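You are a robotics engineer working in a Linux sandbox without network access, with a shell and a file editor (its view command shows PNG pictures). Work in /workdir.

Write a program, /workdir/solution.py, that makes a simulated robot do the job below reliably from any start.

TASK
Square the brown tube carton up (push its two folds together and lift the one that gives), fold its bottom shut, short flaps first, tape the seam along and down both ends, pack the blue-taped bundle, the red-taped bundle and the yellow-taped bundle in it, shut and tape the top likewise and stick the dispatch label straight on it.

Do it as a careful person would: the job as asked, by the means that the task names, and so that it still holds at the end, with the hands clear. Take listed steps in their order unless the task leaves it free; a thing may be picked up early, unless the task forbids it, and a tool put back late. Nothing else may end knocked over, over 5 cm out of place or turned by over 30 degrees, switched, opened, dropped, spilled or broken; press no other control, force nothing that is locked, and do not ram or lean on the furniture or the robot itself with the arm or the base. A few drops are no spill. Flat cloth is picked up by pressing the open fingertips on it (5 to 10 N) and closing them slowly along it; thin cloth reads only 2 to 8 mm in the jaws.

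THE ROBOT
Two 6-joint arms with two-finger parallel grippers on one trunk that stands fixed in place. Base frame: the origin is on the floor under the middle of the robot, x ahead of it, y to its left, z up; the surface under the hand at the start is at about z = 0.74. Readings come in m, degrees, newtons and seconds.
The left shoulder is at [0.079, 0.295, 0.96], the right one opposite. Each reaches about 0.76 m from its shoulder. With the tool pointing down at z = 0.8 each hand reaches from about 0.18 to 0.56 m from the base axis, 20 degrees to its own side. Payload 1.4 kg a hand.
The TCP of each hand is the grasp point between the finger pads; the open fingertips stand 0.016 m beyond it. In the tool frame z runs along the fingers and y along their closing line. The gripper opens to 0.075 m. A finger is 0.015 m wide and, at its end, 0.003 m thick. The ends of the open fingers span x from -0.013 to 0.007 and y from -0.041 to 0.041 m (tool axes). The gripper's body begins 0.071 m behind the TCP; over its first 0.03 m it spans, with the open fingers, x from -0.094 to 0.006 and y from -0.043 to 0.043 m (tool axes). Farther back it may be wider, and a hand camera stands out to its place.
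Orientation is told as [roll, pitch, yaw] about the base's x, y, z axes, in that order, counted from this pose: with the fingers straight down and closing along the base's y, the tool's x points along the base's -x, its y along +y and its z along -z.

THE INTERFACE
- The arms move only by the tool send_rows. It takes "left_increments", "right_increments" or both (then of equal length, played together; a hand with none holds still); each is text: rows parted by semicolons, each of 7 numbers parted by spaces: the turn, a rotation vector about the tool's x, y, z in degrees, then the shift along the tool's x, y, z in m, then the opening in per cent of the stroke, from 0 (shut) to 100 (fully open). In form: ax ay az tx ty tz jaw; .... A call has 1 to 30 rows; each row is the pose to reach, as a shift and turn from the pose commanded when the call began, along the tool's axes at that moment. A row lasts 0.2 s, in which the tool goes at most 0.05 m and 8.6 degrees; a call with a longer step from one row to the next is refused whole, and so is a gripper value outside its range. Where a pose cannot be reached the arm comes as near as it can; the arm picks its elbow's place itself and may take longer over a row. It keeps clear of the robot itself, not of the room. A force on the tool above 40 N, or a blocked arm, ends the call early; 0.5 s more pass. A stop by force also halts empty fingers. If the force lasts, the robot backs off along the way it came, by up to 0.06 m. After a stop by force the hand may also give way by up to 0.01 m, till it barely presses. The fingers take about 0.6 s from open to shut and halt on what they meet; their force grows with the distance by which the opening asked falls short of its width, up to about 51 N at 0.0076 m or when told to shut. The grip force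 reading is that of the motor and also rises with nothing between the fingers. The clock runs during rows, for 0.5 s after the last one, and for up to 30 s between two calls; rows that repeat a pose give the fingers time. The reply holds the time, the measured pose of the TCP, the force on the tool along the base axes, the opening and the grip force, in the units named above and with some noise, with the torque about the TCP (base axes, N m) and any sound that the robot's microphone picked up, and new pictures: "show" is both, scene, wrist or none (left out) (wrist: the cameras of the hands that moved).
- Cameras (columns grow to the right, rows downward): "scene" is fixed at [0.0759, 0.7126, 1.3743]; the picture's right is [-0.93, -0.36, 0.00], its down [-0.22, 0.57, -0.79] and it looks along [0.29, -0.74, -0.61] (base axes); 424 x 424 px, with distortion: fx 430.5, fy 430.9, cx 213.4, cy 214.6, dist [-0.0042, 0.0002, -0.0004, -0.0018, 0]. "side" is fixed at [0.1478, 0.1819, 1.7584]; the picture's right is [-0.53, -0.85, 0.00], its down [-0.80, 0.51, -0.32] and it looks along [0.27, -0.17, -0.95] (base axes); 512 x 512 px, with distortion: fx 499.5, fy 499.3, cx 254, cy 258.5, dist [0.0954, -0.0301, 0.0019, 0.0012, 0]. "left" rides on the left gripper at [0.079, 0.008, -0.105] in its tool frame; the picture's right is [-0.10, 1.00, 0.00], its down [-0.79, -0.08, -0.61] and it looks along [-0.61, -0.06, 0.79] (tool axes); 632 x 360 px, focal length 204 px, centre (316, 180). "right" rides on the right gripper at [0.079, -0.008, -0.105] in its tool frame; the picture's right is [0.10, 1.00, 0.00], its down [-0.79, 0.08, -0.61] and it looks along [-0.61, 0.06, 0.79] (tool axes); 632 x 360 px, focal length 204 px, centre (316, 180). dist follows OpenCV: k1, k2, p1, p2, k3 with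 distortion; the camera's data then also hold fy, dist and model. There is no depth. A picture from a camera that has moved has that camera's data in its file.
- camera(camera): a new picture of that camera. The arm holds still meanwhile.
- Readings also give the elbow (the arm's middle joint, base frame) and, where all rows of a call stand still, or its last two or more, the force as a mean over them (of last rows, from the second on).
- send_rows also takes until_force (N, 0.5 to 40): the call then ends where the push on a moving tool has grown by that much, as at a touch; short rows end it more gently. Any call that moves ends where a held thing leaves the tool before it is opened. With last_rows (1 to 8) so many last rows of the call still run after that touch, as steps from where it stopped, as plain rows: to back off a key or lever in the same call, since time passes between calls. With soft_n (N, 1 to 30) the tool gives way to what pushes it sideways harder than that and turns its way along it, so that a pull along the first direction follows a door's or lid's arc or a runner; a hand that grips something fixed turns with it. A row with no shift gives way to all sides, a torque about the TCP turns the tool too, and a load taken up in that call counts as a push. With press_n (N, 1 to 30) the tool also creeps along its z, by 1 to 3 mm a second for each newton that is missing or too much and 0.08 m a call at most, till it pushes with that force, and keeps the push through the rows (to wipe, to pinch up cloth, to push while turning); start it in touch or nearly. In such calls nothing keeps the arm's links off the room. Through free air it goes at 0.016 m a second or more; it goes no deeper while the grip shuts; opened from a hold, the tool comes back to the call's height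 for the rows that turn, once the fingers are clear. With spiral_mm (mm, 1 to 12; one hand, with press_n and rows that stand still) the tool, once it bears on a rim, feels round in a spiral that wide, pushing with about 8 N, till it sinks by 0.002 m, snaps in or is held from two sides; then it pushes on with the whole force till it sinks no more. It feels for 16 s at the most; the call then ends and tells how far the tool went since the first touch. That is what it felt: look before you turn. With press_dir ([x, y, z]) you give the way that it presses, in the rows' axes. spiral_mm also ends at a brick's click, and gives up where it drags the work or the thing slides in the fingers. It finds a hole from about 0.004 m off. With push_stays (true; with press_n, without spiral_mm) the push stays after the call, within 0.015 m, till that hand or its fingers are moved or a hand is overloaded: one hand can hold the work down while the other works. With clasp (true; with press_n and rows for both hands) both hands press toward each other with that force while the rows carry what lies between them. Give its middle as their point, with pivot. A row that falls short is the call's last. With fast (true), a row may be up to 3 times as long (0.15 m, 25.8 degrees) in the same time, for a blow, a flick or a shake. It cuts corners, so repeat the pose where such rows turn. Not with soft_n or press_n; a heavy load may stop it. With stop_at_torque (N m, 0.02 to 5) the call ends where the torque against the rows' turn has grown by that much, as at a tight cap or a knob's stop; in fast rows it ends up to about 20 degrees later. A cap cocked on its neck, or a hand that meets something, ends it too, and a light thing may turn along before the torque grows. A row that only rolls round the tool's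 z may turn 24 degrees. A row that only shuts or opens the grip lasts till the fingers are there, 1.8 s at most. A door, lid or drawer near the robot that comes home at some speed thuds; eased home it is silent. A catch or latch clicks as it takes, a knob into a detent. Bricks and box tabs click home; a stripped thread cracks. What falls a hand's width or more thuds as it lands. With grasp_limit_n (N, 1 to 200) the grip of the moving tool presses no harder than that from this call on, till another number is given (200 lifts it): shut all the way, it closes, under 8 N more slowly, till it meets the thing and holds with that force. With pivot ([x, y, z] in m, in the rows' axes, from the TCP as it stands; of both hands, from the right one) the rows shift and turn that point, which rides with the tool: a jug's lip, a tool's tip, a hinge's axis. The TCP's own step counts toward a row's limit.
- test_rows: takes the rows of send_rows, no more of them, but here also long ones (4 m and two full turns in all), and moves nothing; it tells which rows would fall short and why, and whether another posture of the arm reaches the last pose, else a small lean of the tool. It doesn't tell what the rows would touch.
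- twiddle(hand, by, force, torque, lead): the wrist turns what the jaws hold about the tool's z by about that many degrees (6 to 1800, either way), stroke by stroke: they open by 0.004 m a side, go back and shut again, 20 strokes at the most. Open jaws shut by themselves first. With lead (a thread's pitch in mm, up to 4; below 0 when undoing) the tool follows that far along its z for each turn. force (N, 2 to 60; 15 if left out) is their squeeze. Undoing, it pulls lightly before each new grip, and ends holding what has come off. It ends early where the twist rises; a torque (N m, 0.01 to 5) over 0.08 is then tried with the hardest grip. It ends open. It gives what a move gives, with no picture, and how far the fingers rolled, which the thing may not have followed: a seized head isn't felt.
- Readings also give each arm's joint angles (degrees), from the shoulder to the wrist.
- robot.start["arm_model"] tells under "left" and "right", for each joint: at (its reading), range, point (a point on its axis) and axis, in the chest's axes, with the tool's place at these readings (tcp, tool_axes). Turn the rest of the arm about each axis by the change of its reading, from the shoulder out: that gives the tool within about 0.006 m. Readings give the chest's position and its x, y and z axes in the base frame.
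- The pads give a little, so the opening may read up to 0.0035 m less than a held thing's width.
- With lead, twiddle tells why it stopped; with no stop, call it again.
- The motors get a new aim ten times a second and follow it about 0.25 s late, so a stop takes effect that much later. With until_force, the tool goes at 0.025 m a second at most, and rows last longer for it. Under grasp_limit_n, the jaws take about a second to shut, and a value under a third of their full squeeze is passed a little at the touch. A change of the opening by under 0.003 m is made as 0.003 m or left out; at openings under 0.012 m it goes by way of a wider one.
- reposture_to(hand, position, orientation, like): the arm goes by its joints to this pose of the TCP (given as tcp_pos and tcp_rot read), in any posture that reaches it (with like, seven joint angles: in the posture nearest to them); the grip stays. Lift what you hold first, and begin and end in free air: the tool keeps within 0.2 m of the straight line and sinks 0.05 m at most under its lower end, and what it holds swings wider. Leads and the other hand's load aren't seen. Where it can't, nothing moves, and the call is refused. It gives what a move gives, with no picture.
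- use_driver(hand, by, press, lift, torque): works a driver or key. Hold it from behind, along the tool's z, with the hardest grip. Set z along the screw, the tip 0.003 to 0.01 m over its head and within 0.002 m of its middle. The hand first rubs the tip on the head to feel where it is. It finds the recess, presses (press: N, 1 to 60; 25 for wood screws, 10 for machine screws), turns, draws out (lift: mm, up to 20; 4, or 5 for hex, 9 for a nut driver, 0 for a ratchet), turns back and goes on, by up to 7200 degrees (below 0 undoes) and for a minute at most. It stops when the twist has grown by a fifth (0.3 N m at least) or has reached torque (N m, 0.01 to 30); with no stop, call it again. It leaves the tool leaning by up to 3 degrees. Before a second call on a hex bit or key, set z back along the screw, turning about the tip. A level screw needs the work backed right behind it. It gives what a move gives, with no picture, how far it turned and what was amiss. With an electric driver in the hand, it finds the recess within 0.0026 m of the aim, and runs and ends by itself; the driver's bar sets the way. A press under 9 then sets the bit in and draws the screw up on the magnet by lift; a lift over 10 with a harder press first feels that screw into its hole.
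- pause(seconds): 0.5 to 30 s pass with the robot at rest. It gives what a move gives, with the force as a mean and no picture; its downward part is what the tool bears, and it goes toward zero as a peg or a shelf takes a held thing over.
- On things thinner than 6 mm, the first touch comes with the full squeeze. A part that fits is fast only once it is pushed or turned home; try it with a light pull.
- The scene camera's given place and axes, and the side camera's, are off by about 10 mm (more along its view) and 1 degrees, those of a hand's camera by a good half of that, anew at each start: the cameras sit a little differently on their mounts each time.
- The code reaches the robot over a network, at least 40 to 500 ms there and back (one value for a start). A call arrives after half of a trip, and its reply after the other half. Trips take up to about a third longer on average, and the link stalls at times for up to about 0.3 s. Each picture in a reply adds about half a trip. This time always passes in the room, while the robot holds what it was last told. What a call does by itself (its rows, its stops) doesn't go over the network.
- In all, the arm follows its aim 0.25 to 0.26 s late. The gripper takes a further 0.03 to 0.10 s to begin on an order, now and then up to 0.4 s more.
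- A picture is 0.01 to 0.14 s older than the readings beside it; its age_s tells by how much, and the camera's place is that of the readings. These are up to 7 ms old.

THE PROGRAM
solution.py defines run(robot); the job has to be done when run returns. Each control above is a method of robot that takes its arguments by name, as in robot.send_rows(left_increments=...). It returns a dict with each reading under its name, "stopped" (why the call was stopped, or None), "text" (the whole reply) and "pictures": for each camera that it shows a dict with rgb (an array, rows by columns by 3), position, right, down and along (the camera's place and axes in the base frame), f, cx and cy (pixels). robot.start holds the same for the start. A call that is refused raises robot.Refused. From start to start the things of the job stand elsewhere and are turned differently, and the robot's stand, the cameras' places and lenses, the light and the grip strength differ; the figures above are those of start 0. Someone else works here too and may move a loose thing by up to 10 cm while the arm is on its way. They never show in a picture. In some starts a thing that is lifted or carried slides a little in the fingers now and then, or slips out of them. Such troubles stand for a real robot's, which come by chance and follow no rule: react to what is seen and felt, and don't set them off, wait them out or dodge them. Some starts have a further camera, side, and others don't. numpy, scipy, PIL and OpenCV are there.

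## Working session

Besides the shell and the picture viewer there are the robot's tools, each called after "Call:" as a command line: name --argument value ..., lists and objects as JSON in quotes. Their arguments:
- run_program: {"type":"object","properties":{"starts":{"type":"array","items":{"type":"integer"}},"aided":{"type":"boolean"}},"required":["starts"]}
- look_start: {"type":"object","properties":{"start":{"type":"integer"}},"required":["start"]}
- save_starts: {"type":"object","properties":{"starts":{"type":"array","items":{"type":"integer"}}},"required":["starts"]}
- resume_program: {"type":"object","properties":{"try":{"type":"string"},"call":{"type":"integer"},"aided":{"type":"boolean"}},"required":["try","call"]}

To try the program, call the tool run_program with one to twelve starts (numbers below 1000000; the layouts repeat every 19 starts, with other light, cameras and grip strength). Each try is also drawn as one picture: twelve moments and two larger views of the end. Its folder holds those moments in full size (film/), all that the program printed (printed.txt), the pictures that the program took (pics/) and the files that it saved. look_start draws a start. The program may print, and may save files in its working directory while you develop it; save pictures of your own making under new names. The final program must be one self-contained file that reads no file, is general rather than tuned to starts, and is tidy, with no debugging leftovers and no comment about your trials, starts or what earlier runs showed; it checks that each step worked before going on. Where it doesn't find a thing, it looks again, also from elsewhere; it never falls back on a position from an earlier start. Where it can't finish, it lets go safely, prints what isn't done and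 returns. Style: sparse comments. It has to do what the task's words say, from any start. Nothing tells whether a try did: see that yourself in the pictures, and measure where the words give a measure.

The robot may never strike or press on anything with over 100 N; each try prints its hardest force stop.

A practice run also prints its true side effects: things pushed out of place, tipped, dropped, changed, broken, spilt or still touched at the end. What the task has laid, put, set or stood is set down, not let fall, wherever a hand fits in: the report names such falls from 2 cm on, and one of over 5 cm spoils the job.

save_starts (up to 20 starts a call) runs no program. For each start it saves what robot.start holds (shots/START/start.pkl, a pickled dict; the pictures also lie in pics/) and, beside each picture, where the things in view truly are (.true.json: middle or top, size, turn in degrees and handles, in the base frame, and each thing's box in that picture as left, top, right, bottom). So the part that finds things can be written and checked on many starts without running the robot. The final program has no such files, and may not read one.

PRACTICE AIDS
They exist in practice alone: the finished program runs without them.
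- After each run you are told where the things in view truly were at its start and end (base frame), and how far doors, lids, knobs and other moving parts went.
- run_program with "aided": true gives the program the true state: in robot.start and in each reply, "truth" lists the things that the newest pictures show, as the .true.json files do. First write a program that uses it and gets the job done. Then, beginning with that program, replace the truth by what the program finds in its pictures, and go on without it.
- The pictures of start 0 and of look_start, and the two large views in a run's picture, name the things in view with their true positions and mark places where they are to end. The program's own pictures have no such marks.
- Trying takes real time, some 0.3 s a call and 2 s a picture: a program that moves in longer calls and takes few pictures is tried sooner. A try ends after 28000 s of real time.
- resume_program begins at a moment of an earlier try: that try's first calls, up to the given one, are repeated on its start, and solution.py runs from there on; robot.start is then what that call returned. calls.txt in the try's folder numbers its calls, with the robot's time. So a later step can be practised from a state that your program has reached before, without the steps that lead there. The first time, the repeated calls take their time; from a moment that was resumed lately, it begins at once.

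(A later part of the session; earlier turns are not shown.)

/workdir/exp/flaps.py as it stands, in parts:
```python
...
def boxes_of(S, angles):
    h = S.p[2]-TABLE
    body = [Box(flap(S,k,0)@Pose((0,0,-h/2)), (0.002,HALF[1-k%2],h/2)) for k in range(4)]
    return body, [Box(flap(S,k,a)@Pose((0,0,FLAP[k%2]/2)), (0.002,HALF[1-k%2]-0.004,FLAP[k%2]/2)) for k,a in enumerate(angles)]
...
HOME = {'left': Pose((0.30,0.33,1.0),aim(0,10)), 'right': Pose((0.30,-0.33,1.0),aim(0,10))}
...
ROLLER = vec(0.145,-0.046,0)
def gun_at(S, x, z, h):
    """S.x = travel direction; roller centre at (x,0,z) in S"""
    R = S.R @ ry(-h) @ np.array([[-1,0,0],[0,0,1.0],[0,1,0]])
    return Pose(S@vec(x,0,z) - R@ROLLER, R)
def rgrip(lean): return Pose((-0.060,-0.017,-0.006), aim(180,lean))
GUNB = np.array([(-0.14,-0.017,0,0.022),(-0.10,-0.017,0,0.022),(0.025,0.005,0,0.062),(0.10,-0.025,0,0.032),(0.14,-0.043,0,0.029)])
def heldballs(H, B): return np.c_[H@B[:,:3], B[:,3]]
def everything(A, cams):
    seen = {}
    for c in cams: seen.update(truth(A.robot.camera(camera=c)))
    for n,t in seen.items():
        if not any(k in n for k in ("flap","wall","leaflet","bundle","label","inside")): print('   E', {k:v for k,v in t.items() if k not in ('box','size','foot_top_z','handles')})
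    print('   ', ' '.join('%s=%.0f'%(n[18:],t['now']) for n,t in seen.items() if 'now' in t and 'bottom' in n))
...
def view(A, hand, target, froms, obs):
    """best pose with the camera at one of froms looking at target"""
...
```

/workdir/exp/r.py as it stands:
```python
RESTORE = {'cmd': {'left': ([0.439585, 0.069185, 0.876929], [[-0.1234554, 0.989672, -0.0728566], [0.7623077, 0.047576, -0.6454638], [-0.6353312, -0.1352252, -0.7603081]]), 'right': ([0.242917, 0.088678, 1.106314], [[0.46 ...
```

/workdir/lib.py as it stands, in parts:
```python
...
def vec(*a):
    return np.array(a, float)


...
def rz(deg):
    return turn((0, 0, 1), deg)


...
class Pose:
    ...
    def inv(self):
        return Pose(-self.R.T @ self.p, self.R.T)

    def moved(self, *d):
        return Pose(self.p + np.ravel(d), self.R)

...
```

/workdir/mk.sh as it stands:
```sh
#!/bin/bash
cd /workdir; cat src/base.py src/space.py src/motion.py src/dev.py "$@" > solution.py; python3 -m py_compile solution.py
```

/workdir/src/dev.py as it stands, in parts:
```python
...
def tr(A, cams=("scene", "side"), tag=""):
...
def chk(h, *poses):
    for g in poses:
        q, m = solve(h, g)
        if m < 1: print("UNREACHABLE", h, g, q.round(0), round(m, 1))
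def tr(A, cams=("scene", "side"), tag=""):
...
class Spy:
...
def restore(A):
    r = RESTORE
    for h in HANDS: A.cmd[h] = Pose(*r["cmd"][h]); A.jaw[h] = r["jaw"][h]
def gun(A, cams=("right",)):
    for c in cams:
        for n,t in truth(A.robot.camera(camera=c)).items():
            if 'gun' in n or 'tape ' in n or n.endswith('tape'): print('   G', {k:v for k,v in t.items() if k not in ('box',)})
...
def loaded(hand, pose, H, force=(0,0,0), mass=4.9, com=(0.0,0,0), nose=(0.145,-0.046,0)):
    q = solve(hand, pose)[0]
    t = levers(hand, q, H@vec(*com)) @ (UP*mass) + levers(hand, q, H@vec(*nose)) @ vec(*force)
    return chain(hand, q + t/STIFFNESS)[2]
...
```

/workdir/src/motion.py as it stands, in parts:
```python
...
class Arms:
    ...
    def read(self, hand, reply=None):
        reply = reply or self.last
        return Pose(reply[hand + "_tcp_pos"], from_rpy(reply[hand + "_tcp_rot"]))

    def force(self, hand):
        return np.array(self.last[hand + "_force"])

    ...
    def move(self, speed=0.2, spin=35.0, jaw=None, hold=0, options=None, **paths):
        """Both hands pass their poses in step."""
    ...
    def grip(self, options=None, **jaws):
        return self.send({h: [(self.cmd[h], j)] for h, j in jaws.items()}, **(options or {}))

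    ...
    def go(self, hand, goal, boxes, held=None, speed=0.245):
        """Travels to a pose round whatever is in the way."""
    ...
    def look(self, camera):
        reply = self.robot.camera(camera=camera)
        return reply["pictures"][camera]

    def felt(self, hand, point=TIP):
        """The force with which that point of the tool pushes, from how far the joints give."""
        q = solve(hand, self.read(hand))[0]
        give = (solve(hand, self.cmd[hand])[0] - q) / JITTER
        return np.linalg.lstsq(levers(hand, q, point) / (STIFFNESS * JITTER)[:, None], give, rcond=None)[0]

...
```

```bash
cd /workdir; for r in 063 064 065 066; do echo "=== $r"; sed -n '/^def run/,$p' runs/${r}_start5/solution.py; done; cat runs/065_start5/printed.txt | head -80
```

```text
=== 063
def run(robot):
    robot = Spy(robot); A = Arms(robot); restore(A)
    S = toward(frame(tr(A,('scene','side'))), vec(-1,0,0)); u = S.R[:,0]; body, fl = boxes_of(S,[90,52,90,52]); obs = body+fl
    G = Pose((0.493,-0.498,0.769), rz(5)); N = Pose((-0.062,-0.017,-0.006), aim(0,10))
    g = G@N; A.go('right', g.moved(0,0,0.07), obs); A.grip(right=70); A.move(right=g.moved(0,0,0.03), speed=0.15); A.exact('right', g); A.grip(right=0)
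    G2 = Pose((0.44,-0.40,0.769), rz(80)); H = N.inv()
    A.move(right=[loaded('right',(G.blend(G2,t)@N).moved(0,0,0.03),H) for t in (0,0.33,0.66,1)]+[G2@N], speed=0.08); A.grip(right=70)
    A.move(right=(G2@N).moved(0,0,0.09)); t = truth(robot.camera(camera='right'))['blue tape gun']; G2 = Pose(t['centre'], rz(t['yaw'])); print(G2)
    N = rgrip(0); g = G2@N; H = N.inv(); chk('right', g)
    A.go('right', g.moved(0,0,0.08), obs); A.move(right=g.moved(0,0,0.03), speed=0.15); A.exact('right', g); A.grip(right=0); st(A,'gun',['right'])
    A.move(right=loaded('right',g.moved(0,0,0.12),H), speed=0.1)
    A.go('right', loaded('right', gun_at(S,-0.18,0.0,75)@N, H), obs, held=heldballs(H,GUNB), speed=0.15); st(A,'ready',['right']); gun(A,('side','right'))
    def strad(z, f=0): return pushing('left', at_tip(S@vec(0.085,0,z), aim(heading(-u),45)), (0,0,-f))
    A.grip(left=65); A.go('left', strad(0.08), obs)
    A.move(left=[strad(0.045),strad(0.03,8)], speed=0.06); tr(A,('side',)); A.move(left=strad(0.015,13), jaw=dict(left=45), speed=0.05); A.move(left=strad(0.005,18), jaw=dict(left=35), speed=0.05); st(A,'strad'); tr(A,('side','left'))
=== 064
def run(robot):
    robot = Spy(robot); A = Arms(robot); restore(A)
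    S = toward(frame(tr(A,('scene','side'))), vec(-1,0,0)); u = S.R[:,0]
    N = rgrip(0); H = N.inv()
    def at(x,z,h,fx=0,fz=0):
        g = gun_at(S,x,z,h)@N; chk('right',g); return loaded('right', g, H, S.R@vec(fx,0,fz))
    def rep(tag):
        print(tag, 'roller', S.inv()@(A.read('right')@(H@ROLLER)), A.force('right'), 'gap', A.room('right').clearance(solve('right',A.read('right'))[0]).round()); everything(A,('side','left','scene'))
    A.move(right=[at(-0.16,-0.055,75),at(-0.14,-0.055,75)], speed=0.08); A.move(right=at(-0.134,-0.055,75,4), speed=0.03); rep('touch')
    A.move(right=at(-0.134,-0.005,75,4), speed=0.03); rep('up')
    A.move(right=[at(-0.131,0.009,75,3,-3),at(-0.122,0.013,72,0,-5),at(-0.09,0.013,72,0,-5)], speed=0.03); rep('top')
=== 065
def run(robot):
    robot = Spy(robot); A = Arms(robot); restore(A)
    S = toward(frame(tr(A,('scene','side'))), vec(-1,0,0)); u = S.R[:,0]; n = -S.R[:,1]
    N = rgrip(0); H = N.inv()
    def at(x,z,h,fx=0,fz=0):
        g = gun_at(S,x,z,h)@N; chk('right',g); return loaded('right', g, H, S.R@vec(fx,0,fz))
    def rep(tag):
        print(tag, 'roller', S.inv()@(A.read('right')@(H@ROLLER)), A.force('right'), 'gap', A.room('right').clearance(solve('right',A.read('right'))[0]).round()); everything(A,('side','left'))
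    A.move(right=at(-0.03,0.013,70,0,-5), speed=0.04); rep('top')
    def strad(z, f=0): return pushing('left', at_tip(S@vec(0.085,0,z), aim(heading(-u),45)), (0,0,-f))
    A.move(left=[strad(0.005,10),strad(0.01),strad(0.05)], speed=0.1); rep('let go')
    def aside(z, f=0): return pushing('left', at_tip(S@vec(0.02,-0.066,z), aim(heading(-n)+30,50)), (0,0,-f))
    A.move(left=aside(0.05), jaw=dict(left=0), speed=0.15); A.move(left=[aside(0.005),aside(0.003,12)], speed=0.08)
    A.move(right=[at(0.04,0.013,55,0,-5),at(0.11,0.013,35,0,-5)], speed=0.04); rep('end')
    A.move(right=[at(0.124,0.012,33,-1,-4),at(0.132,0.004,32,-3,-2),at(0.134,-0.01,32,-4),at(0.134,-0.055,32,-4)], speed=0.03); rep('down')
    for h in (42,52,62):
        A.move(right=at(0.134,-0.055,h,-4), speed=0.03, spin=15); rep('h%d'%h)
    A.move(right=at(0.17,-0.055,62), speed=0.05); rep('off')
=== 066
def run(robot):
    robot = Spy(robot); A = Arms(robot); restore(A)
    S = Pose((0.45,-0.039,0.922), rz(150)); body, fl = boxes_of(S,[90]*4); obs=body+fl
    N = rgrip(0); H = N.inv()
    A.move(left=A.read('left').moved(0.02,0.04,0.04), speed=0.1); A.go('left', HOME['left'], obs)
    g = Pose((0.44,-0.40,0.769), rz(78))@N
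    A.go('right', loaded('right',g.moved(0,0,0.08),H), obs, held=heldballs(H,GUNB), speed=0.15); A.move(right=[loaded('right',g.moved(0,0,0.01),H),g], speed=0.06); A.grip(right=70); A.move(right=g.moved(0,0,0.09)); gun(A)
    A.go('right', view(A,'right',S@vec(-0.12,0,-0.03),[S@vec(-0.12-d,y,z) for d in (0.1,0.15) for y in (0,0.05,0.1) for z in (0,0.05,0.1)],obs+[Box(Pose((0.78,0,0.87)),(0.05,0.4,0.14))]), obs); A.look('right')
    A.go('left', view(A,'left',S@vec(0.12,0,-0.03),[S@vec(0.12+d,y,z) for d in (0.1,0.15) for y in (0,-0.05) for z in (0,0.05)],obs), obs); A.look('left'); tr(A,('scene','side'))
   T  ([0.408, -0.111, 0.871], -30.0, 90) [0.449, -0.04, 0.916] kb=90 kt=1 kw=88 fb=90 ft=1 lb=90 lt=0 lw=92 rb=90
   <3 send_rows> heard: rip, rip
top roller [-0.0334 -0.0006  0.0136] [ 2.6  0.4 -0.1] gap 108.0
   E {'name': 'brown tube carton', 'centre': [0.408, -0.111, 0.871], 'yaw': -30.0, 'tilt': 90}
   E {'name': 'blue tape gun', 'centre': [0.465, -0.051, 1.086], 'yaw': -26.0, 'tilt': 92}
    left bottom flap=90 back bottom flap=90 front bottom flap=90 right bottom flap=90
let go roller [-0.0332 -0.0007  0.0136] [0.8 0.1 0.4] gap 19.0
   E {'name': 'brown tube carton', 'centre': [0.408, -0.111, 0.871], 'yaw': -30.0, 'tilt': 90}
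   E {'name': 'blue tape gun', 'centre': [0.465, -0.051, 1.086], 'yaw': -26.0, 'tilt': 92}
    left bottom flap=90 back bottom flap=90 front bottom flap=90 right bottom flap=90
   <10 send_rows> heard: rip
   <11 send_rows> heard: rip, rip, rip
end roller [ 0.1101 -0.0024  0.0191] [-0.2 -2.9  0.2] gap 54.0
   E {'name': 'brown tube carton', 'centre': [0.408, -0.111, 0.871], 'yaw': -30.0, 'tilt': 90}
   E {'name': 'blue tape gun', 'centre': [0.268, 0.063, 1.058], 'yaw': -27.0, 'tilt': 92}
    back bottom flap=90 left bottom flap=90 front bottom flap=90 right bottom flap=90
down roller [ 0.1254  0.0026 -0.0461] [-1.4  1.4 -0.6] gap 52.0
   E {'name': 'blue tape gun', 'centre': [0.245, 0.075, 0.984], 'yaw': -29.0, 'tilt': 92}
    back bottom flap=90 left bottom flap=90 front bottom flap=90 right bottom flap=90
h42 roller [ 0.124   0.0027 -0.0502] [-2.7  1.8 -4.6] gap 77.0
   E {'name': 'blue tape gun', 'centre': [0.263, 0.065, 0.994], 'yaw': -29.0, 'tilt': 91}
    back bottom flap=90 left bottom flap=90 front bottom flap=90 right bottom flap=90
   <21 send_rows> heard: snap
h52 roller [ 0.1231  0.0014 -0.05  ] [-2.7  2.3 -4.1] gap 71.0
   E {'name': 'blue tape gun', 'centre': [0.282, 0.054, 1.006], 'yaw': -28.0, 'tilt': 91}
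    back bottom flap=90 left bottom flap=90 front bottom flap=90 right bottom flap=90
h62 roller [ 0.1258 -0.0058 -0.0455] [-5.   2.4 -4.9] gap 58.0
   E {'name': 'blue tape gun', 'centre': [0.303, 0.046, 1.019], 'yaw': -24.0, 'tilt': 93}
    back bottom flap=90 left bottom flap=90 front bottom flap=90 right bottom flap=90
off roller [ 0.1703 -0.0025 -0.0497] [-0.4  0.5 -3.1] gap 62.0
   E {'name': 'blue tape gun', 'centre': [0.27, 0.061, 1.015], 'yaw': -25.0, 'tilt': 92}
    back bottom flap=90 left bottom flap=90 front bottom flap=90 right bottom flap=90
```

```bash
cd /workdir; ls runs/065_start5 runs/065_start5/pics runs/065_start5/film; cat shots/5/pics/000_scene.true.json | head -c 5000; ls v | tail -30
```

```text
runs/065_start5:
calls.txt
film
film.png
log.pkl
pics
printed.txt
solution.py

runs/065_start5/film:
00_336s.png
01_336s.png
02_350s.png
03_350s.png
04_350s.png
05_350s.png
06_368s.png
07_368s.png
08_368s.png
09_368s.png
10_385s.png
11_385s.png

runs/065_start5/pics:
267_scene.json
267_scene.png
268_side.json
268_side.png
270_side.json
270_side.png
271_left.json
271_left.png
273_side.json
273_side.png
274_left.json
274_left.png
280_side.json
280_side.png
281_left.json
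281_left.png
283_side.json
283_side.png
284_left.json
284_left.png
286_side.json
286_side.png
287_left.json
287_left.png
289_side.json
289_side.png
290_left.json
290_left.png
292_side.json
292_side.png
293_left.json
293_left.png
295_side.json
295_side.png
296_left.json
296_left.png
{"time_s": 0.0, "things": [{"name": "brown tube carton", "centre": [0.46, -0.09, 0.742], "size": [0.24, 0.101, 0.004], "yaw": -90.0, "tilt": 0, "foot_top_z": [0.74, 0.743], "box": [196, 206, 250, 243]}, {"name": "blue-taped bundle", "centre": [0.435, 0.068, 0.758], "size": [0.038, 0.22, 0.035], "yaw": 86.0, "tilt": 0, "foot_top_z": [0.74, 0.775], "box": [177, 222, 245, 270]}, {"name": "brown tube carton inside", "top": [0.415, -0.09, 0.823], "size": [0.228, 0.148], "yaw": -90.0}, {"name": "red-taped bundle", "centre": [0.426, 0.141, 0.758], "size": [0.038, 0.22, 0.035], "yaw": -94.0, "tilt": 0, "foot_top_z": [0.74, 0.775], "box": [165, 240, 230, 279]}, {"name": "yellow-taped bundle", "centre": [0.574, 0.281, 0.758], "size": [0.038, 0.22, 0.035], "yaw": -51.0, "tilt": 0, "foot_top_z": [0.74, 0.775], "box": [83, 268, 167, 289]}, {"name": "dispatch label", "centre": [0.685, -0.3, 0.815], "size": [0.076, 0.114, 0.0], "yaw": -90.0, "tilt": 0, "foot_top_z": [0.814, 0.816], "box": [187, 120, 225, 143]}, {"name": "brown tube carton front bottom flap", "centre": [0.369, -0.09, 0.742], "handles": [[0.336, -0.051, 0.742]], "moves": "turns", "axis": [0.0, 1.0, 0.0], "pivot": [0.409, -0.09, 0.742], "now": 0.0, "shut_open": [90.0, 0.0], "box": [225, 201, 282, 254]}, {"name": "brown tube carton left bottom flap", "centre": [0.373, -0.05, 0.748], "handles": [[0.34, -0.076, 0.749]], "moves": "turns", "axis": [0.0, -1.0, 0.03], "pivot": [0.413, -0.05, 0.748], "now": 0.0, "shut_open": [90.0, 0.0], "box": [224, 206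, 271, 253]}, {"name": "brown tube carton back bottom flap", "centre": [0.369, -0.25, 0.751], "handles": [[0.336, -0.289, 0.751]], "moves": "turns", "axis": [0.0, -1.0, 0.0], "pivot": [0.409, -0.25, 0.751], "now": 0.0, "shut_open": [90.0, 0.0], "box": [250, 166, 302, 215]}, {"name": "brown tube carton left wall", "centre": [0.46, -0.05, 0.748], "moves": "turns", "axis": [-1.0, 0.0, 0.0], "pivot": [0.46, -0.13, 0.749], "now": 2.0, "shut_open": [90.0, 0.0], "box": [197, 193, 249, 242]}, {"name": "brown tube carton back wall", "centre": [0.46, -0.25, 0.751], "moves": "turns", "axis": [-1.0, 0.0, 0.0], "pivot": [0.46, -0.37, 0.749], "now": 178.0, "shut_open": [90.0, 0.0], "box": [222, 151, 278, 206]}, {"name": "brown tube carton front top flap", "centre": [0.551, -0.09, 0.742], "handles": [[0.584, -0.09, 0.742]], "moves": "turns", "axis": [0.0, -1.0, 0.0], "pivot": [0.511, -0.09, 0.742], "now": 0.0, "shut_open": [90.0, 0.0], "box": [176, 184, 222, 227]}, {"name": "brown tube carton left top flap", "centre": [0.547, -0.05, 0.748], "handles": [[0.58, -0.05, 0.748]], "moves": "turns", "axis": [0.0, 1.0, -0.03], "pivot": [0.507, -0.05, 0.748], "now": 0.0, "shut_open": [90.0, 0.0], "box": [176, 184, 223, 227]}, {"name": "brown tube carton back top flap", "centre": [0.551, -0.25, 0.751], "handles": [[0.583, -0.25, 0.751]], "moves": "turns", "axis": [0.0, 1.0, 0.0], "pivot": [0.511, -0.25, 0.751], "now": 0.0, "shut_open": [90.0, 0.0], "box": [203, 144, 255, 192]}, {"name": "leaflet", "centre": [0.0, 0.799, 0.873], "size": [0.42, 0.193, 0.265], "yaw": 0.0, "tilt": 0, "foot_top_z": [0.74, 1.005]}]}a.png
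b.png
c.png
layouts.png
```

```bash
cd /workdir; tail -40 runs/065_start5/calls.txt | cut -c1-150; cat rs.py; cat mont.py; cat crop.py
```

```text
205 338.4 s camera
206 340.4 s send_rows
207 342.5 s send_rows
208 342.7 s camera
209 343.0 s camera
210 343.3 s camera
211 346.0 s send_rows
212 346.2 s camera
213 346.6 s camera
214 346.9 s camera
215 349.8 s send_rows
216 350.0 s camera
217 350.3 s camera
218 352.9 s send_rows
219 353.1 s camera
220 353.5 s camera
221 356.1 s send_rows
222 356.4 s camera
223 356.7 s camera
224 359.3 s send_rows
225 361.7 s send_rows
226 368.4 s send_rows
227 369.7 s send_rows
228 369.9 s camera
229 370.2 s camera
230 373.7 s send_rows
231 373.9 s camera
232 374.3 s camera
233 376.5 s send_rows
234 376.7 s camera
235 377.0 s camera
236 379.3 s send_rows
237 379.5 s camera
238 379.8 s camera
239 382.0 s send_rows
240 382.2 s camera
241 382.6 s camera
242 384.6 s send_rows
243 384.8 s camera
244 385.1 s camera
# usage: rs.py RUN CALL  -> prints a RESTORE line with the commanded poses at that call
import pickle,sys,numpy as np
run,call=sys.argv[1],int(sys.argv[2])
t=[float(l.split()[1]) for l in open('runs/%s/calls.txt'%run) if int(l.split()[0])==call][0]
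L=pickle.load(open('runs/%s/log.pkl'%run,'rb')); r=min(L,key=lambda r:abs(r['time_s']-t))
assert abs(r['time_s']-t)<0.4,(t,r['time_s'])
print('RESTORE =',repr(dict(cmd={h:(p.round(6).tolist(),R.round(7).tolist()) for h,(p,R) in r['cmd'].items()},jaw=r.get('jaw',dict(left=0,right=40)))))
import sys, cv2, numpy as np
def mont(files, out, cols=3, scale=1.0, crop=None, label=True):
    ims=[]
    for f in files:
        im=cv2.imread(f) if isinstance(f,str) else f
        if crop: im=im[crop[1]:crop[3],crop[0]:crop[2]]
        im=cv2.resize(im,None,fx=scale,fy=scale,interpolation=cv2.INTER_CUBIC if scale>1 else cv2.INTER_AREA)
        if label and isinstance(f,str):
            t='/'.join(f.split('/')[-3:]).replace('pics/','').replace('.png','')
            cv2.putText(im,t,(3,14),0,0.45,(0,0,0),3);cv2.putText(im,t,(3,14),0,0.45,(0,255,255),1)
        ims.append(im)
    h=max(i.shape[0] for i in ims);w=max(i.shape[1] for i in ims)
    rows=(len(ims)+cols-1)//cols
    o=np.zeros((rows*h,cols*w,3),np.uint8)
    for k,i in enumerate(ims): o[k//cols*h:k//cols*h+i.shape[0],k%cols*w:k%cols*w+i.shape[1]]=i
    cv2.imwrite(out,o)
if __name__=='__main__':
    mont(sys.argv[4:],sys.argv[1],int(sys.argv[2]),float(sys.argv[3]))
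import sys,cv2,numpy as np
# crop.py out cols scale x0 y0 x1 y1 rot files...
out,cols,s=sys.argv[1],int(sys.argv[2]),float(sys.argv[3]); x0,y0,x1,y1,rot=map(int,sys.argv[4:9])
ims=[]
for f in sys.argv[9:]:
    im=cv2.imread(f)[y0:y1,x0:x1]; im=np.ascontiguousarray(np.rot90(im,rot)); im=cv2.resize(im,None,fx=s,fy=s,interpolation=cv2.INTER_CUBIC)
    im=(255*(im/255.)**0.75).astype(np.uint8); cv2.putText(im,f.split('/')[-1],(3,14),0,0.5,(0,255,255),1); ims.append(im)
while len(ims)%cols: ims.append(ims[0]*0)
cv2.imwrite(out,np.vstack([np.hstack(ims[i:i+cols]) for i in range(0,len(ims),cols)]))
```

```bash
cd /workdir; python3 - <<'E'
from PIL import Image
ims=[Image.open('runs/065_start5/pics/%s.png'%n) for n in ('280_side','283_side','289_side','281_left','284_left','290_left')]
W=Image.new('RGB',(632*3,512+360))
for i,m in enumerate(ims):
    W.paste(m,((i%3)*632,0 if i<3 else 512))
W.save('v/a.png')
E
```

```text
(no output)
```

View /workdir/v/a.png

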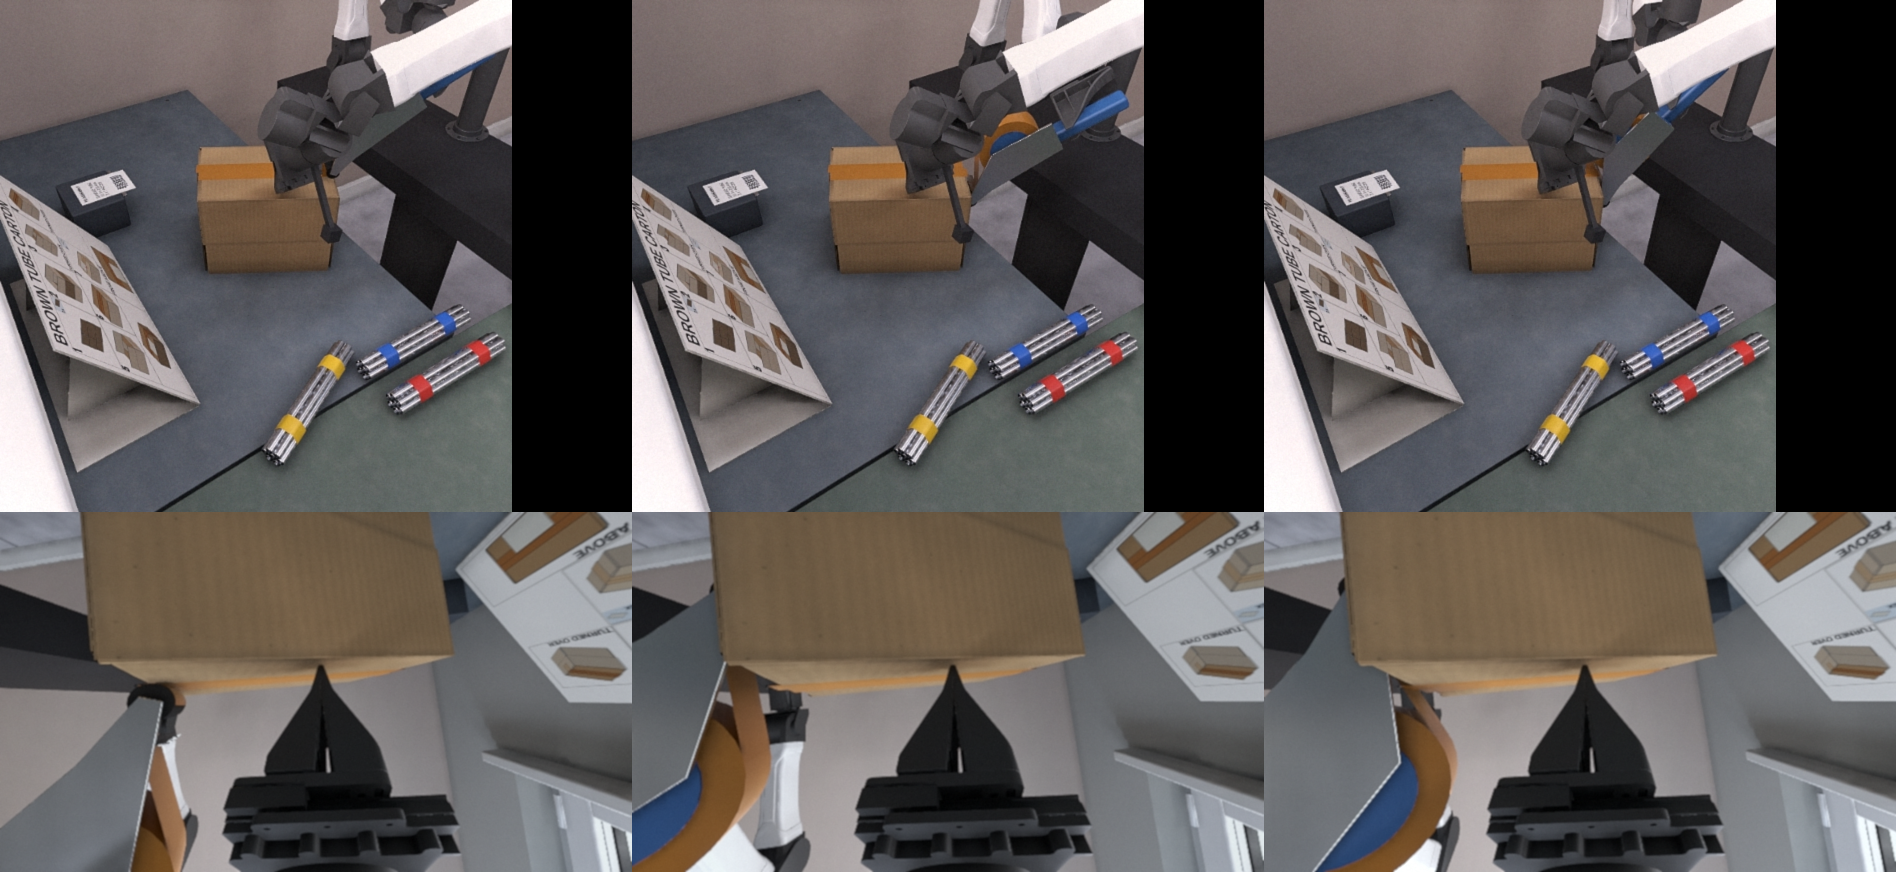

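```bash
cd /workdir; python3 rs.py 065_start5 227 > exp/r.py; cat > exp/x.py <<'E'
def run(robot):
    robot = Spy(robot); A = Arms(robot); restore(A)
    S = Pose((0.449,-0.040,0.9215), rz(150))
    N = rgrip(0); H = N.inv()
    def at(x,z,h,fx=0,fz=0):
        g = gun_at(S,x,z,h)@N; chk('right',g); return loaded('right', g, H, S.R@vec(fx,0,fz))
    def rep(tag):
        print(tag, 'roller', S.inv()@(A.read('right')@(H@ROLLER)), A.force('right'), S.R.T@A.felt('right',H@ROLLER))
    dx=-0.010; dz=0.003
    for a in (0,30,60,90):
        c,s = math.cos(math.radians(a)), math.sin(math.radians(a))
        A.move(right=at(0.123+dx+0.011*s, dz+0.002+0.011*c, 32, -7*s, -7*c), speed=0.02); rep('a%d'%a)
    for z in (-0.01,-0.025,-0.04,-0.055):
        A.move(right=at(0.134+dx,z,32,-7), speed=0.02); rep('z%.3f'%z)
    everything(A,('side','left'))
E
./mk.sh exp/r.py exp/flaps.py exp/x.py
```

```text
(no output)
```

Call:
resume_program --try "065_start5" --call 227 --aided true

```text
start 5: the program ran to its end; ended at 383 s after 10 calls; force stops 0; side effects: tube carton back bottom is still touched; tc gun is still touched; picture: runs/067_start5/film.png
truly, at the start (base frame, m): brown tube carton middle [0.46, -0.09, 0.742], turned -90.0 degrees; blue-taped bundle middle [0.435, 0.068, 0.758], turned 86.0 degrees; brown tube carton inside top [0.415, -0.09, 0.823], turned -90.0 degrees; red-taped bundle middle [0.426, 0.141, 0.758], turned -94.0 degrees; yellow-taped bundle middle [0.574, 0.281, 0.758], turned -51.0 degrees; dispatch label middle [0.685, -0.3, 0.815], turned -90.0 degrees; brown tube carton front bottom flap middle [0.369, -0.09, 0.742], turned to 0.0 degrees (shut 90.0, open 0.0); brown tube carton left bottom flap middle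 [0.373, -0.05, 0.748], turned to 0.0 degrees (shut 90.0, open 0.0); brown tube carton back bottom flap middle [0.369, -0.25, 0.751], turned to 0.0 degrees (shut 90.0, open 0.0); brown tube carton left wall middle [0.46, -0.05, 0.748], turned to 2.0 degrees (shut 90.0, open 0.0); brown tube carton back wall middle [0.46, -0.25, 0.751], turned to 178.0 degrees (shut 90.0, open 0.0); brown tube carton front top flap middle [0.551, -0.09, 0.742], turned to 0.0 degrees (shut 90.0, open 0.0); brown tube carton left top flap middle [0.547, -0.05, 0.748], turned to 0.0 degrees (shut 90.0, open 0.0); brown tube carton back top flap middle [0.551, -0.25, 0.751], turned to 0.0 degrees (shut 90.0, open 0.0); leaflet middle [0.0, 0.799, 0.873], turned 0.0 degrees
truly, at the end (base frame, m): blue-taped bundle middle [0.37, 0.31, 0.758], turned 90.0 degrees; brown tube carton inside top [0.449, -0.04, 0.916], turned -30.0 degrees; red-taped bundle middle [0.368, 0.38, 0.758], turned -90.0 degrees; yellow-taped bundle middle [0.58, 0.308, 0.758], turned -66.0 degrees; dispatch label middle [0.685, -0.3, 0.815], turned -90.0 degrees; brown tube carton back bottom flap middle [0.464, -0.001, 0.922], turned to 90.2 degrees (shut 90.0, open 0.0); brown tube carton back wall middle [0.485, 0.034, 0.871], turned to 88.1 degrees (shut 90.0, open 0.0); blue tape gun middle [0.28, 0.045, 1.033], turned -34.0 degrees; brown tube carton left bottom flap middle [0.377, 0.003, 0.918], turned to 90.0 degrees (shut 90.0, open 0.0); brown tube carton front bottom flap middle [0.428, -0.075, 0.922], turned to 90.2 degrees (shut 90.0, open 0.0); brown tube carton right bottom flap middle [0.516, -0.08, 0.918], turned to 89.9 degrees (shut 90.0, open 0.0); brown tube carton left wall middle [0.341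, 0.022, 0.871], turned to 91.9 degrees (shut 90.0, open 0.0); brown tube carton back top flap middle [0.484, 0.033, 0.78], turned to 1.1 degrees (shut 90.0, open 0.0); brown tube carton right wall middle [0.552, -0.099, 0.871], turned to 91.9 degrees (shut 90.0, open 0.0); brown tube carton left top flap middle [0.341, 0.022, 0.784], turned to 0.1 degrees (shut 90.0, open 0.0); brown tube carton right top flap middle [0.552, -0.099, 0.784], turned to 0.0 degrees (shut 90.0, open 0.0)
truly, parts that move: brown tube carton front bottom flap turns from 90 (shut) to 0 (open) degrees: 0 at the start, 0 to 90.3 on the way, 90.2 at the end; brown tube carton left bottom flap turns from 90 (shut) to 0 (open) degrees: 0 at the start, 0 to 90 on the way, 90 at the end; brown tube carton back bottom flap turns from 90 (shut) to 0 (open) degrees: 0 at the start, 0 to 90.3 on the way, 90.2 at the end; brown tube carton left wall turns from 90 (shut) to 0 (open) degrees: 2 at the start, 2 to 92 on the way, 91.9 at the end; brown tube carton back wall turns from 90 (shut) to 0 (open) degrees: 178 at the start, 88 to 178 on the way, 88.1 at the end; brown tube carton front top flap turns from 90 (shut) to 0 (open) degrees: 0 at the start, 0 to 0 on the way, 0 at the end; brown tube carton left top flap turns from 90 (shut) to 0 (open) degrees: 0 at the start, 0 to 0.1 on the way, 0.1 at the end; brown tube carton back top flap turns from 90 (shut) to 0 (open) degrees: 0 at the start, 0 to 1.2 on the way, 1.1 at the end
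a0 roller [ 0.1155 -0.0028  0.0186] [1.1 0.4 3.1] [ 1.7518  1.0194 -2.1967]
a30 roller [0.1015 0.0113 0.0198] [-0.7 -0.7  0.5] [ 1.4343  1.3688 -0.7723]
a60 roller [0.0855 0.0272 0.0206] [ 0.1  0.2 -0.1] [2.0864 1.2724 1.9223]
a90 roller [0.0782 0.0306 0.0252] [ 0.2 -1.6 -2.3] [2.8574 1.2965 4.6139]
z-0.010 roller [0.0767 0.0269 0.0214] [ 0.6  0.1 -0.6] [2.3615 1.1842 3.0465]
z-0.025 roller [0.0727 0.024  0.0208] [-0.4  0.   2. ] [2.1302 1.0006 0.8717]
z-0.040 roller [0.0693 0.0213 0.0204] [-0.6  1.2  2.5] [ 1.2521  0.3898 -1.5637]
z-0.055 roller [0.0665 0.0184 0.0194] [0.1 0.7 4.9] [ 1.569   0.3835 -3.0819]
   E {'name': 'brown tube carton', 'centre': [0.408, -0.111, 0.871], 'yaw': -30.0, 'tilt': 90}
   E {'name': 'blue tape gun', 'centre': [0.28, 0.045, 1.033], 'yaw': -34.0, 'tilt': 96}
    back bottom flap=90 left bottom flap=90 front bottom flap=90 right bottom flap=90
```

```bash
cd /workdir; cat > exp/x.py <<'E'
def run(robot):
    robot = Spy(robot); A = Arms(robot); restore(A)
    S = Pose((0.449,-0.040,0.9215), rz(150))
    N = rgrip(0); H = N.inv()
    def at(x,z,h,fx=0,fz=0):
        g = gun_at(S,x,z,h)@N; chk('right',g); return loaded('right', g, H, S.R@vec(fx,0,fz))
    def rep(tag):
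        print(tag, 'roller', S.inv()@(A.read('right')@(H@ROLLER)), A.force('right'), S.R.T@A.felt('right',H@ROLLER))
    for x,z,fx,fz in ((0.118,0.015,0,-4),(0.124,0.013,0,-3),(0.128,0.008,0,-2),(0.128,0.0,0,-1),(0.126,-0.006,-2,0),(0.124,-0.012,-5,0),(0.124,-0.025,-7,0),(0.124,-0.04,-7,0),(0.124,-0.06,-7,0)):
        A.move(right=at(x,z,30,fx,fz), speed=0.02); rep('%.3f %.3f'%(x,z))
    everything(A,('side','left'))
E
./mk.sh exp/r.py exp/flaps.py exp/x.py
```

```text
(no output)
```

Call:
resume_program --try "065_start5" --call 227 --aided true

```text
start 5: the program ran to its end; ended at 384 s after 11 calls; force stops 0; side effects: tube carton back bottom is still touched; tc gun is still touched; picture: runs/068_start5/film.png
truly, at the start (base frame, m): brown tube carton middle [0.46, -0.09, 0.742], turned -90.0 degrees; blue-taped bundle middle [0.435, 0.068, 0.758], turned 86.0 degrees; brown tube carton inside top [0.415, -0.09, 0.823], turned -90.0 degrees; red-taped bundle middle [0.426, 0.141, 0.758], turned -94.0 degrees; yellow-taped bundle middle [0.574, 0.281, 0.758], turned -51.0 degrees; dispatch label middle [0.685, -0.3, 0.815], turned -90.0 degrees; brown tube carton front bottom flap middle [0.369, -0.09, 0.742], turned to 0.0 degrees (shut 90.0, open 0.0); brown tube carton left bottom flap middle [0.373, -0.05, 0.748], turned to 0.0 degrees (shut 90.0, open 0.0); brown tube carton back bottom flap middle [0.369, -0.25, 0.751], turned to 0.0 degrees (shut 90.0, open 0.0); brown tube carton left wall middle [0.46, -0.05, 0.748], turned to 2.0 degrees (shut 90.0, open 0.0); brown tube carton back wall middle [0.46, -0.25, 0.751], turned to 178.0 degrees (shut 90.0, open 0.0); brown tube carton front top flap middle [0.551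, -0.09, 0.742], turned to 0.0 degrees (shut 90.0, open 0.0); brown tube carton left top flap middle [0.547, -0.05, 0.748], turned to 0.0 degrees (shut 90.0, open 0.0); brown tube carton back top flap middle [0.551, -0.25, 0.751], turned to 0.0 degrees (shut 90.0, open 0.0); leaflet middle [0.0, 0.799, 0.873], turned 0.0 degrees
truly, at the end (base frame, m): blue-taped bundle middle [0.37, 0.31, 0.758], turned 90.0 degrees; brown tube carton inside top [0.463, -0.049, 0.916], turned -27.0 degrees; red-taped bundle middle [0.368, 0.38, 0.758], turned -90.0 degrees; yellow-taped bundle middle [0.58, 0.308, 0.758], turned -66.0 degrees; dispatch label middle [0.685, -0.3, 0.815], turned -90.0 degrees; brown tube carton back bottom flap middle [0.477, -0.01, 0.922], turned to 90.2 degrees (shut 90.0, open 0.0); brown tube carton back wall middle [0.496, 0.026, 0.871], turned to 88.0 degrees (shut 90.0, open 0.0); blue tape gun middle [0.255, 0.069, 0.976], turned -29.0 degrees; brown tube carton left bottom flap middle [0.389, -0.009, 0.918], turned to 89.9 degrees (shut 90.0, open 0.0); brown tube carton front bottom flap middle [0.445, -0.086, 0.922], turned to 90.2 degrees (shut 90.0, open 0.0); brown tube carton left wall middle [0.353, 0.008, 0.871], turned to 92.0 degrees (shut 90.0, open 0.0); brown tube carton right bottom flap middle [0.533, -0.086, 0.918], turned to 89.9 degrees (shut 90.0, open 0.0); brown tube carton back top flap middle [0.495, 0.026, 0.78], turned to 1.0 degrees (shut 90.0, open 0.0); brown tube carton right wall middle [0.569, -0.103, 0.871], turned to 92.0 degrees (shut 90.0, open 0.0); brown tube carton left top flap middle [0.353, 0.008, 0.784], turned to 0.1 degrees (shut 90.0, open 0.0); brown tube carton right top flap middle [0.569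, -0.103, 0.784], turned to 0.0 degrees (shut 90.0, open 0.0)
truly, parts that move: brown tube carton front bottom flap turns from 90 (shut) to 0 (open) degrees: 0 at the start, 0 to 90.3 on the way, 90.2 at the end; brown tube carton left bottom flap turns from 90 (shut) to 0 (open) degrees: 0 at the start, 0 to 90 on the way, 89.9 at the end; brown tube carton back bottom flap turns from 90 (shut) to 0 (open) degrees: 0 at the start, 0 to 90.2 on the way, 90.2 at the end; brown tube carton left wall turns from 90 (shut) to 0 (open) degrees: 2 at the start, 2 to 92 on the way, 92 at the end; brown tube carton back wall turns from 90 (shut) to 0 (open) degrees: 178 at the start, 88 to 178 on the way, 88 at the end; brown tube carton front top flap turns from 90 (shut) to 0 (open) degrees: 0 at the start, 0 to 0 on the way, 0 at the end; brown tube carton left top flap turns from 90 (shut) to 0 (open) degrees: 0 at the start, 0 to 0.1 on the way, 0.1 at the end; brown tube carton back top flap turns from 90 (shut) to 0 (open) degrees: 0 at the start, 0 to 1.1 on the way, 1 at the end
0.118 0.015 roller [ 0.1298 -0.0027  0.0053] [ 0.8 -0.4 -2. ] [0.9987 0.9387 2.2552]
0.124 0.013 roller [ 0.1325  0.0052 -0.0071] [ 1.1 -1.6 -3.4] [2.1792 1.2421 4.9705]
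0.128 0.008 roller [ 0.1344  0.0034 -0.0055] [ 1.3 -2.1 -2.7] [2.1541 1.0747 5.1058]
0.128 0.000 roller [ 0.1328 -0.0012 -0.0017] [ 1.3 -0.5 -1.2] [2.3682 1.3282 4.9772]
0.126 -0.006 roller [ 0.127  -0.0017 -0.0016] [-0.5 -3.6 -3.3] [0.7309 1.3938 5.2168]
   <6 send_rows> heard: rip
0.124 -0.012 roller [ 0.1252 -0.0038 -0.0043] [-4.6  2.  -1.5] [-2.9533  0.9338  4.1446]
   <7 send_rows> heard: rip
0.124 -0.025 roller [ 0.1103  0.0055 -0.0121] [-4.6  2.1 -2. ] [-2.25    1.5461  4.4093]
0.124 -0.040 roller [ 0.1104  0.0057 -0.0273] [-4.2  2.9 -2.1] [-2.3586  1.4378  4.3428]
   <9 send_rows> heard: rip
0.124 -0.060 roller [ 0.1111  0.0059 -0.0486] [-4.2  1.9 -1.3] [-3.6475  0.5223  3.3292]
   E {'name': 'blue tape gun', 'centre': [0.255, 0.069, 0.976], 'yaw': -29.0, 'tilt': 92}
    back bottom flap=90 left bottom flap=90 front bottom flap=90 right bottom flap=90
```

```bash
cd /workdir; cat runs/068_start5/printed.txt
```

```text
0.118 0.015 roller [ 0.1298 -0.0027  0.0053] [ 0.8 -0.4 -2. ] [0.9987 0.9387 2.2552]
0.124 0.013 roller [ 0.1325  0.0052 -0.0071] [ 1.1 -1.6 -3.4] [2.1792 1.2421 4.9705]
0.128 0.008 roller [ 0.1344  0.0034 -0.0055] [ 1.3 -2.1 -2.7] [2.1541 1.0747 5.1058]
0.128 0.000 roller [ 0.1328 -0.0012 -0.0017] [ 1.3 -0.5 -1.2] [2.3682 1.3282 4.9772]
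0.126 -0.006 roller [ 0.127  -0.0017 -0.0016] [-0.5 -3.6 -3.3] [0.7309 1.3938 5.2168]
   <6 send_rows> heard: rip
0.124 -0.012 roller [ 0.1252 -0.0038 -0.0043] [-4.6  2.  -1.5] [-2.9533  0.9338  4.1446]
   <7 send_rows> heard: rip
0.124 -0.025 roller [ 0.1103  0.0055 -0.0121] [-4.6  2.1 -2. ] [-2.25    1.5461  4.4093]
0.124 -0.040 roller [ 0.1104  0.0057 -0.0273] [-4.2  2.9 -2.1] [-2.3586  1.4378  4.3428]
   <9 send_rows> heard: rip
0.124 -0.060 roller [ 0.1111  0.0059 -0.0486] [-4.2  1.9 -1.3] [-3.6475  0.5223  3.3292]
   E {'name': 'blue tape gun', 'centre': [0.255, 0.069, 0.976], 'yaw': -29.0, 'tilt': 92}
    back bottom flap=90 left bottom flap=90 front bottom flap=90 right bottom flap=90
```

```bash
cd /workdir
C=$(grep send_rows runs/068_start5/calls.txt | tail -1 | cut -d' ' -f1); echo $C; python3 rs.py 068_start5 $C > exp/r.py; cat > exp/x.py <<'E'
def run(robot):
    robot = Spy(robot); A = Arms(robot); restore(A)
    S = Pose((0.449,-0.040,0.9215), rz(150))
    N = rgrip(0); H = N.inv()
    def at(x,z,h,fx=0,fz=0):
        g = gun_at(S,x,z,h)@N; chk('right',g); return loaded('right', g, H, S.R@vec(fx,0,fz))
    for h in (38,44,50,56):
        A.move(right=at(0.112,-0.06,h,-4), speed=0.03, spin=15); print(h)
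    A.move(right=at(0.17,-0.055,56), speed=0.05)
    S = Pose((0.463,-0.049,0.922), rz(153)); body, fl = boxes_of(S,[90]*4); obs=body+fl
    A.move(left=A.read('left').moved(0.02,0.04,0.04), speed=0.1); A.go('left', HOME['left'], obs)
    g = Pose((0.44,-0.40,0.769), rz(78))@N
    A.go('right', loaded('right',g.moved(0,0,0.08),H), obs, held=heldballs(H,GUNB), speed=0.15); A.move(right=[loaded('right',g.moved(0,0,0.01),H),g], speed=0.06); A.grip(right=70); A.move(right=g.moved(0,0,0.09)); gun(A)
    A.go('left', view(A,'left',S@vec(0.12,0,-0.03),[S@vec(0.12+d,y,z) for d in (0.08,0.12) for y in (0,-0.05) for z in (0.05,0.08)],obs), obs); A.look('left'); tr(A,('scene','side'))
E
./mk.sh exp/r.py exp/flaps.py exp/x.py
```

```text
236
```

Call:
resume_program --try "068_start5" --call 236 --aided true

```text
start 5: the program ran to its end; ended at 421 s after 17 calls; force stops 0; side effects: none; picture: runs/069_start5/film.png
truly, at the start (base frame, m): brown tube carton middle [0.46, -0.09, 0.742], turned -90.0 degrees; blue-taped bundle middle [0.435, 0.068, 0.758], turned 86.0 degrees; brown tube carton inside top [0.415, -0.09, 0.823], turned -90.0 degrees; red-taped bundle middle [0.426, 0.141, 0.758], turned -94.0 degrees; yellow-taped bundle middle [0.574, 0.281, 0.758], turned -51.0 degrees; dispatch label middle [0.685, -0.3, 0.815], turned -90.0 degrees; brown tube carton front bottom flap middle [0.369, -0.09, 0.742], turned to 0.0 degrees (shut 90.0, open 0.0); brown tube carton left bottom flap middle [0.373, -0.05, 0.748], turned to 0.0 degrees (shut 90.0, open 0.0); brown tube carton back bottom flap middle [0.369, -0.25, 0.751], turned to 0.0 degrees (shut 90.0, open 0.0); brown tube carton left wall middle [0.46, -0.05, 0.748], turned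 to 2.0 degrees (shut 90.0, open 0.0); brown tube carton back wall middle [0.46, -0.25, 0.751], turned to 178.0 degrees (shut 90.0, open 0.0); brown tube carton front top flap middle [0.551, -0.09, 0.742], turned to 0.0 degrees (shut 90.0, open 0.0); brown tube carton left top flap middle [0.547, -0.05, 0.748], turned to 0.0 degrees (shut 90.0, open 0.0); brown tube carton back top flap middle [0.551, -0.25, 0.751], turned to 0.0 degrees (shut 90.0, open 0.0); leaflet middle [0.0, 0.799, 0.873], turned 0.0 degrees
truly, at the end (base frame, m): blue-taped bundle middle [0.37, 0.31, 0.758], turned 90.0 degrees; brown tube carton inside top [0.464, -0.049, 0.916], turned -27.0 degrees; red-taped bundle middle [0.368, 0.38, 0.758], turned -90.0 degrees; yellow-taped bundle middle [0.58, 0.308, 0.758], turned -66.0 degrees; dispatch label middle [0.685, -0.3, 0.815], turned -90.0 degrees; brown tube carton left wall middle [0.353, 0.008, 0.871], turned to 92.0 degrees (shut 90.0, open 0.0); brown tube carton left bottom flap middle [0.39, -0.009, 0.918], turned to 89.9 degrees (shut 90.0, open 0.0); blue tape gun middle [0.442, -0.402, 0.769], turned 76.0 degrees; brown tube carton left top flap middle [0.353, 0.008, 0.784], turned to 0.1 degrees (shut 90.0, open 0.0); brown tube carton front bottom flap middle [0.445, -0.085, 0.922], turned to 90.2 degrees (shut 90.0, open 0.0); brown tube carton back bottom flap middle [0.477, -0.009, 0.922], turned to 90.2 degrees (shut 90.0, open 0.0); brown tube carton back wall middle [0.496, 0.027, 0.871], turned to 88.0 degrees (shut 90.0, open 0.0); brown tube carton back top flap middle [0.496, 0.026, 0.78], turned to 1.3 degrees (shut 90.0, open 0.0); brown tube carton right bottom flap middle [0.533, -0.086, 0.918], turned to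 89.9 degrees (shut 90.0, open 0.0); brown tube carton right wall middle [0.57, -0.103, 0.871], turned to 92.0 degrees (shut 90.0, open 0.0); brown tube carton right top flap middle [0.57, -0.103, 0.784], turned to 0.0 degrees (shut 90.0, open 0.0)
truly, parts that move: brown tube carton front bottom flap turns from 90 (shut) to 0 (open) degrees: 0 at the start, 0 to 90.3 on the way, 90.2 at the end; brown tube carton left bottom flap turns from 90 (shut) to 0 (open) degrees: 0 at the start, 0 to 90 on the way, 89.9 at the end; brown tube carton back bottom flap turns from 90 (shut) to 0 (open) degrees: 0 at the start, 0 to 90.2 on the way, 90.2 at the end; brown tube carton left wall turns from 90 (shut) to 0 (open) degrees: 2 at the start, 2 to 92 on the way, 92 at the end; brown tube carton back wall turns from 90 (shut) to 0 (open) degrees: 178 at the start, 88 to 178 on the way, 88 at the end; brown tube carton front top flap turns from 90 (shut) to 0 (open) degrees: 0 at the start, 0 to 0 on the way, 0 at the end; brown tube carton left top flap turns from 90 (shut) to 0 (open) degrees: 0 at the start, 0 to 0.1 on the way, 0.1 at the end; brown tube carton back top flap turns from 90 (shut) to 0 (open) degrees: 0 at the start, 0 to 1.3 on the way, 1.3 at the end
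38
44
   <3 send_rows> heard: snap
50
56
   G {'name': 'blue tape gun', 'centre': [0.442, -0.402, 0.769], 'size': [0.307, 0.125, 0.058], 'yaw': 76.0, 'tilt': 0, 'foot_top_z': [0.74, 0.798], 'handles': [[0.436, -0.497, 0.769]]}
   T  None [0.464, -0.049, 0.916] kb=90 kt=1 kw=88 fb=90 lb=90 lt=0 lw=92 rb=90 rt=0 rw=92
```

```bash
cd /workdir; ls runs/069_start5/pics; python3 mont.py v/a.png 2 1.5 $(ls runs/069_start5/pics/*left.png | tail -1) $(ls runs/069_start5/pics/*side.png | tail -1)
```

```text
307_right.json
307_right.png
309_left.json
309_left.png
310_scene.json
310_scene.png
311_side.json
311_side.png
```

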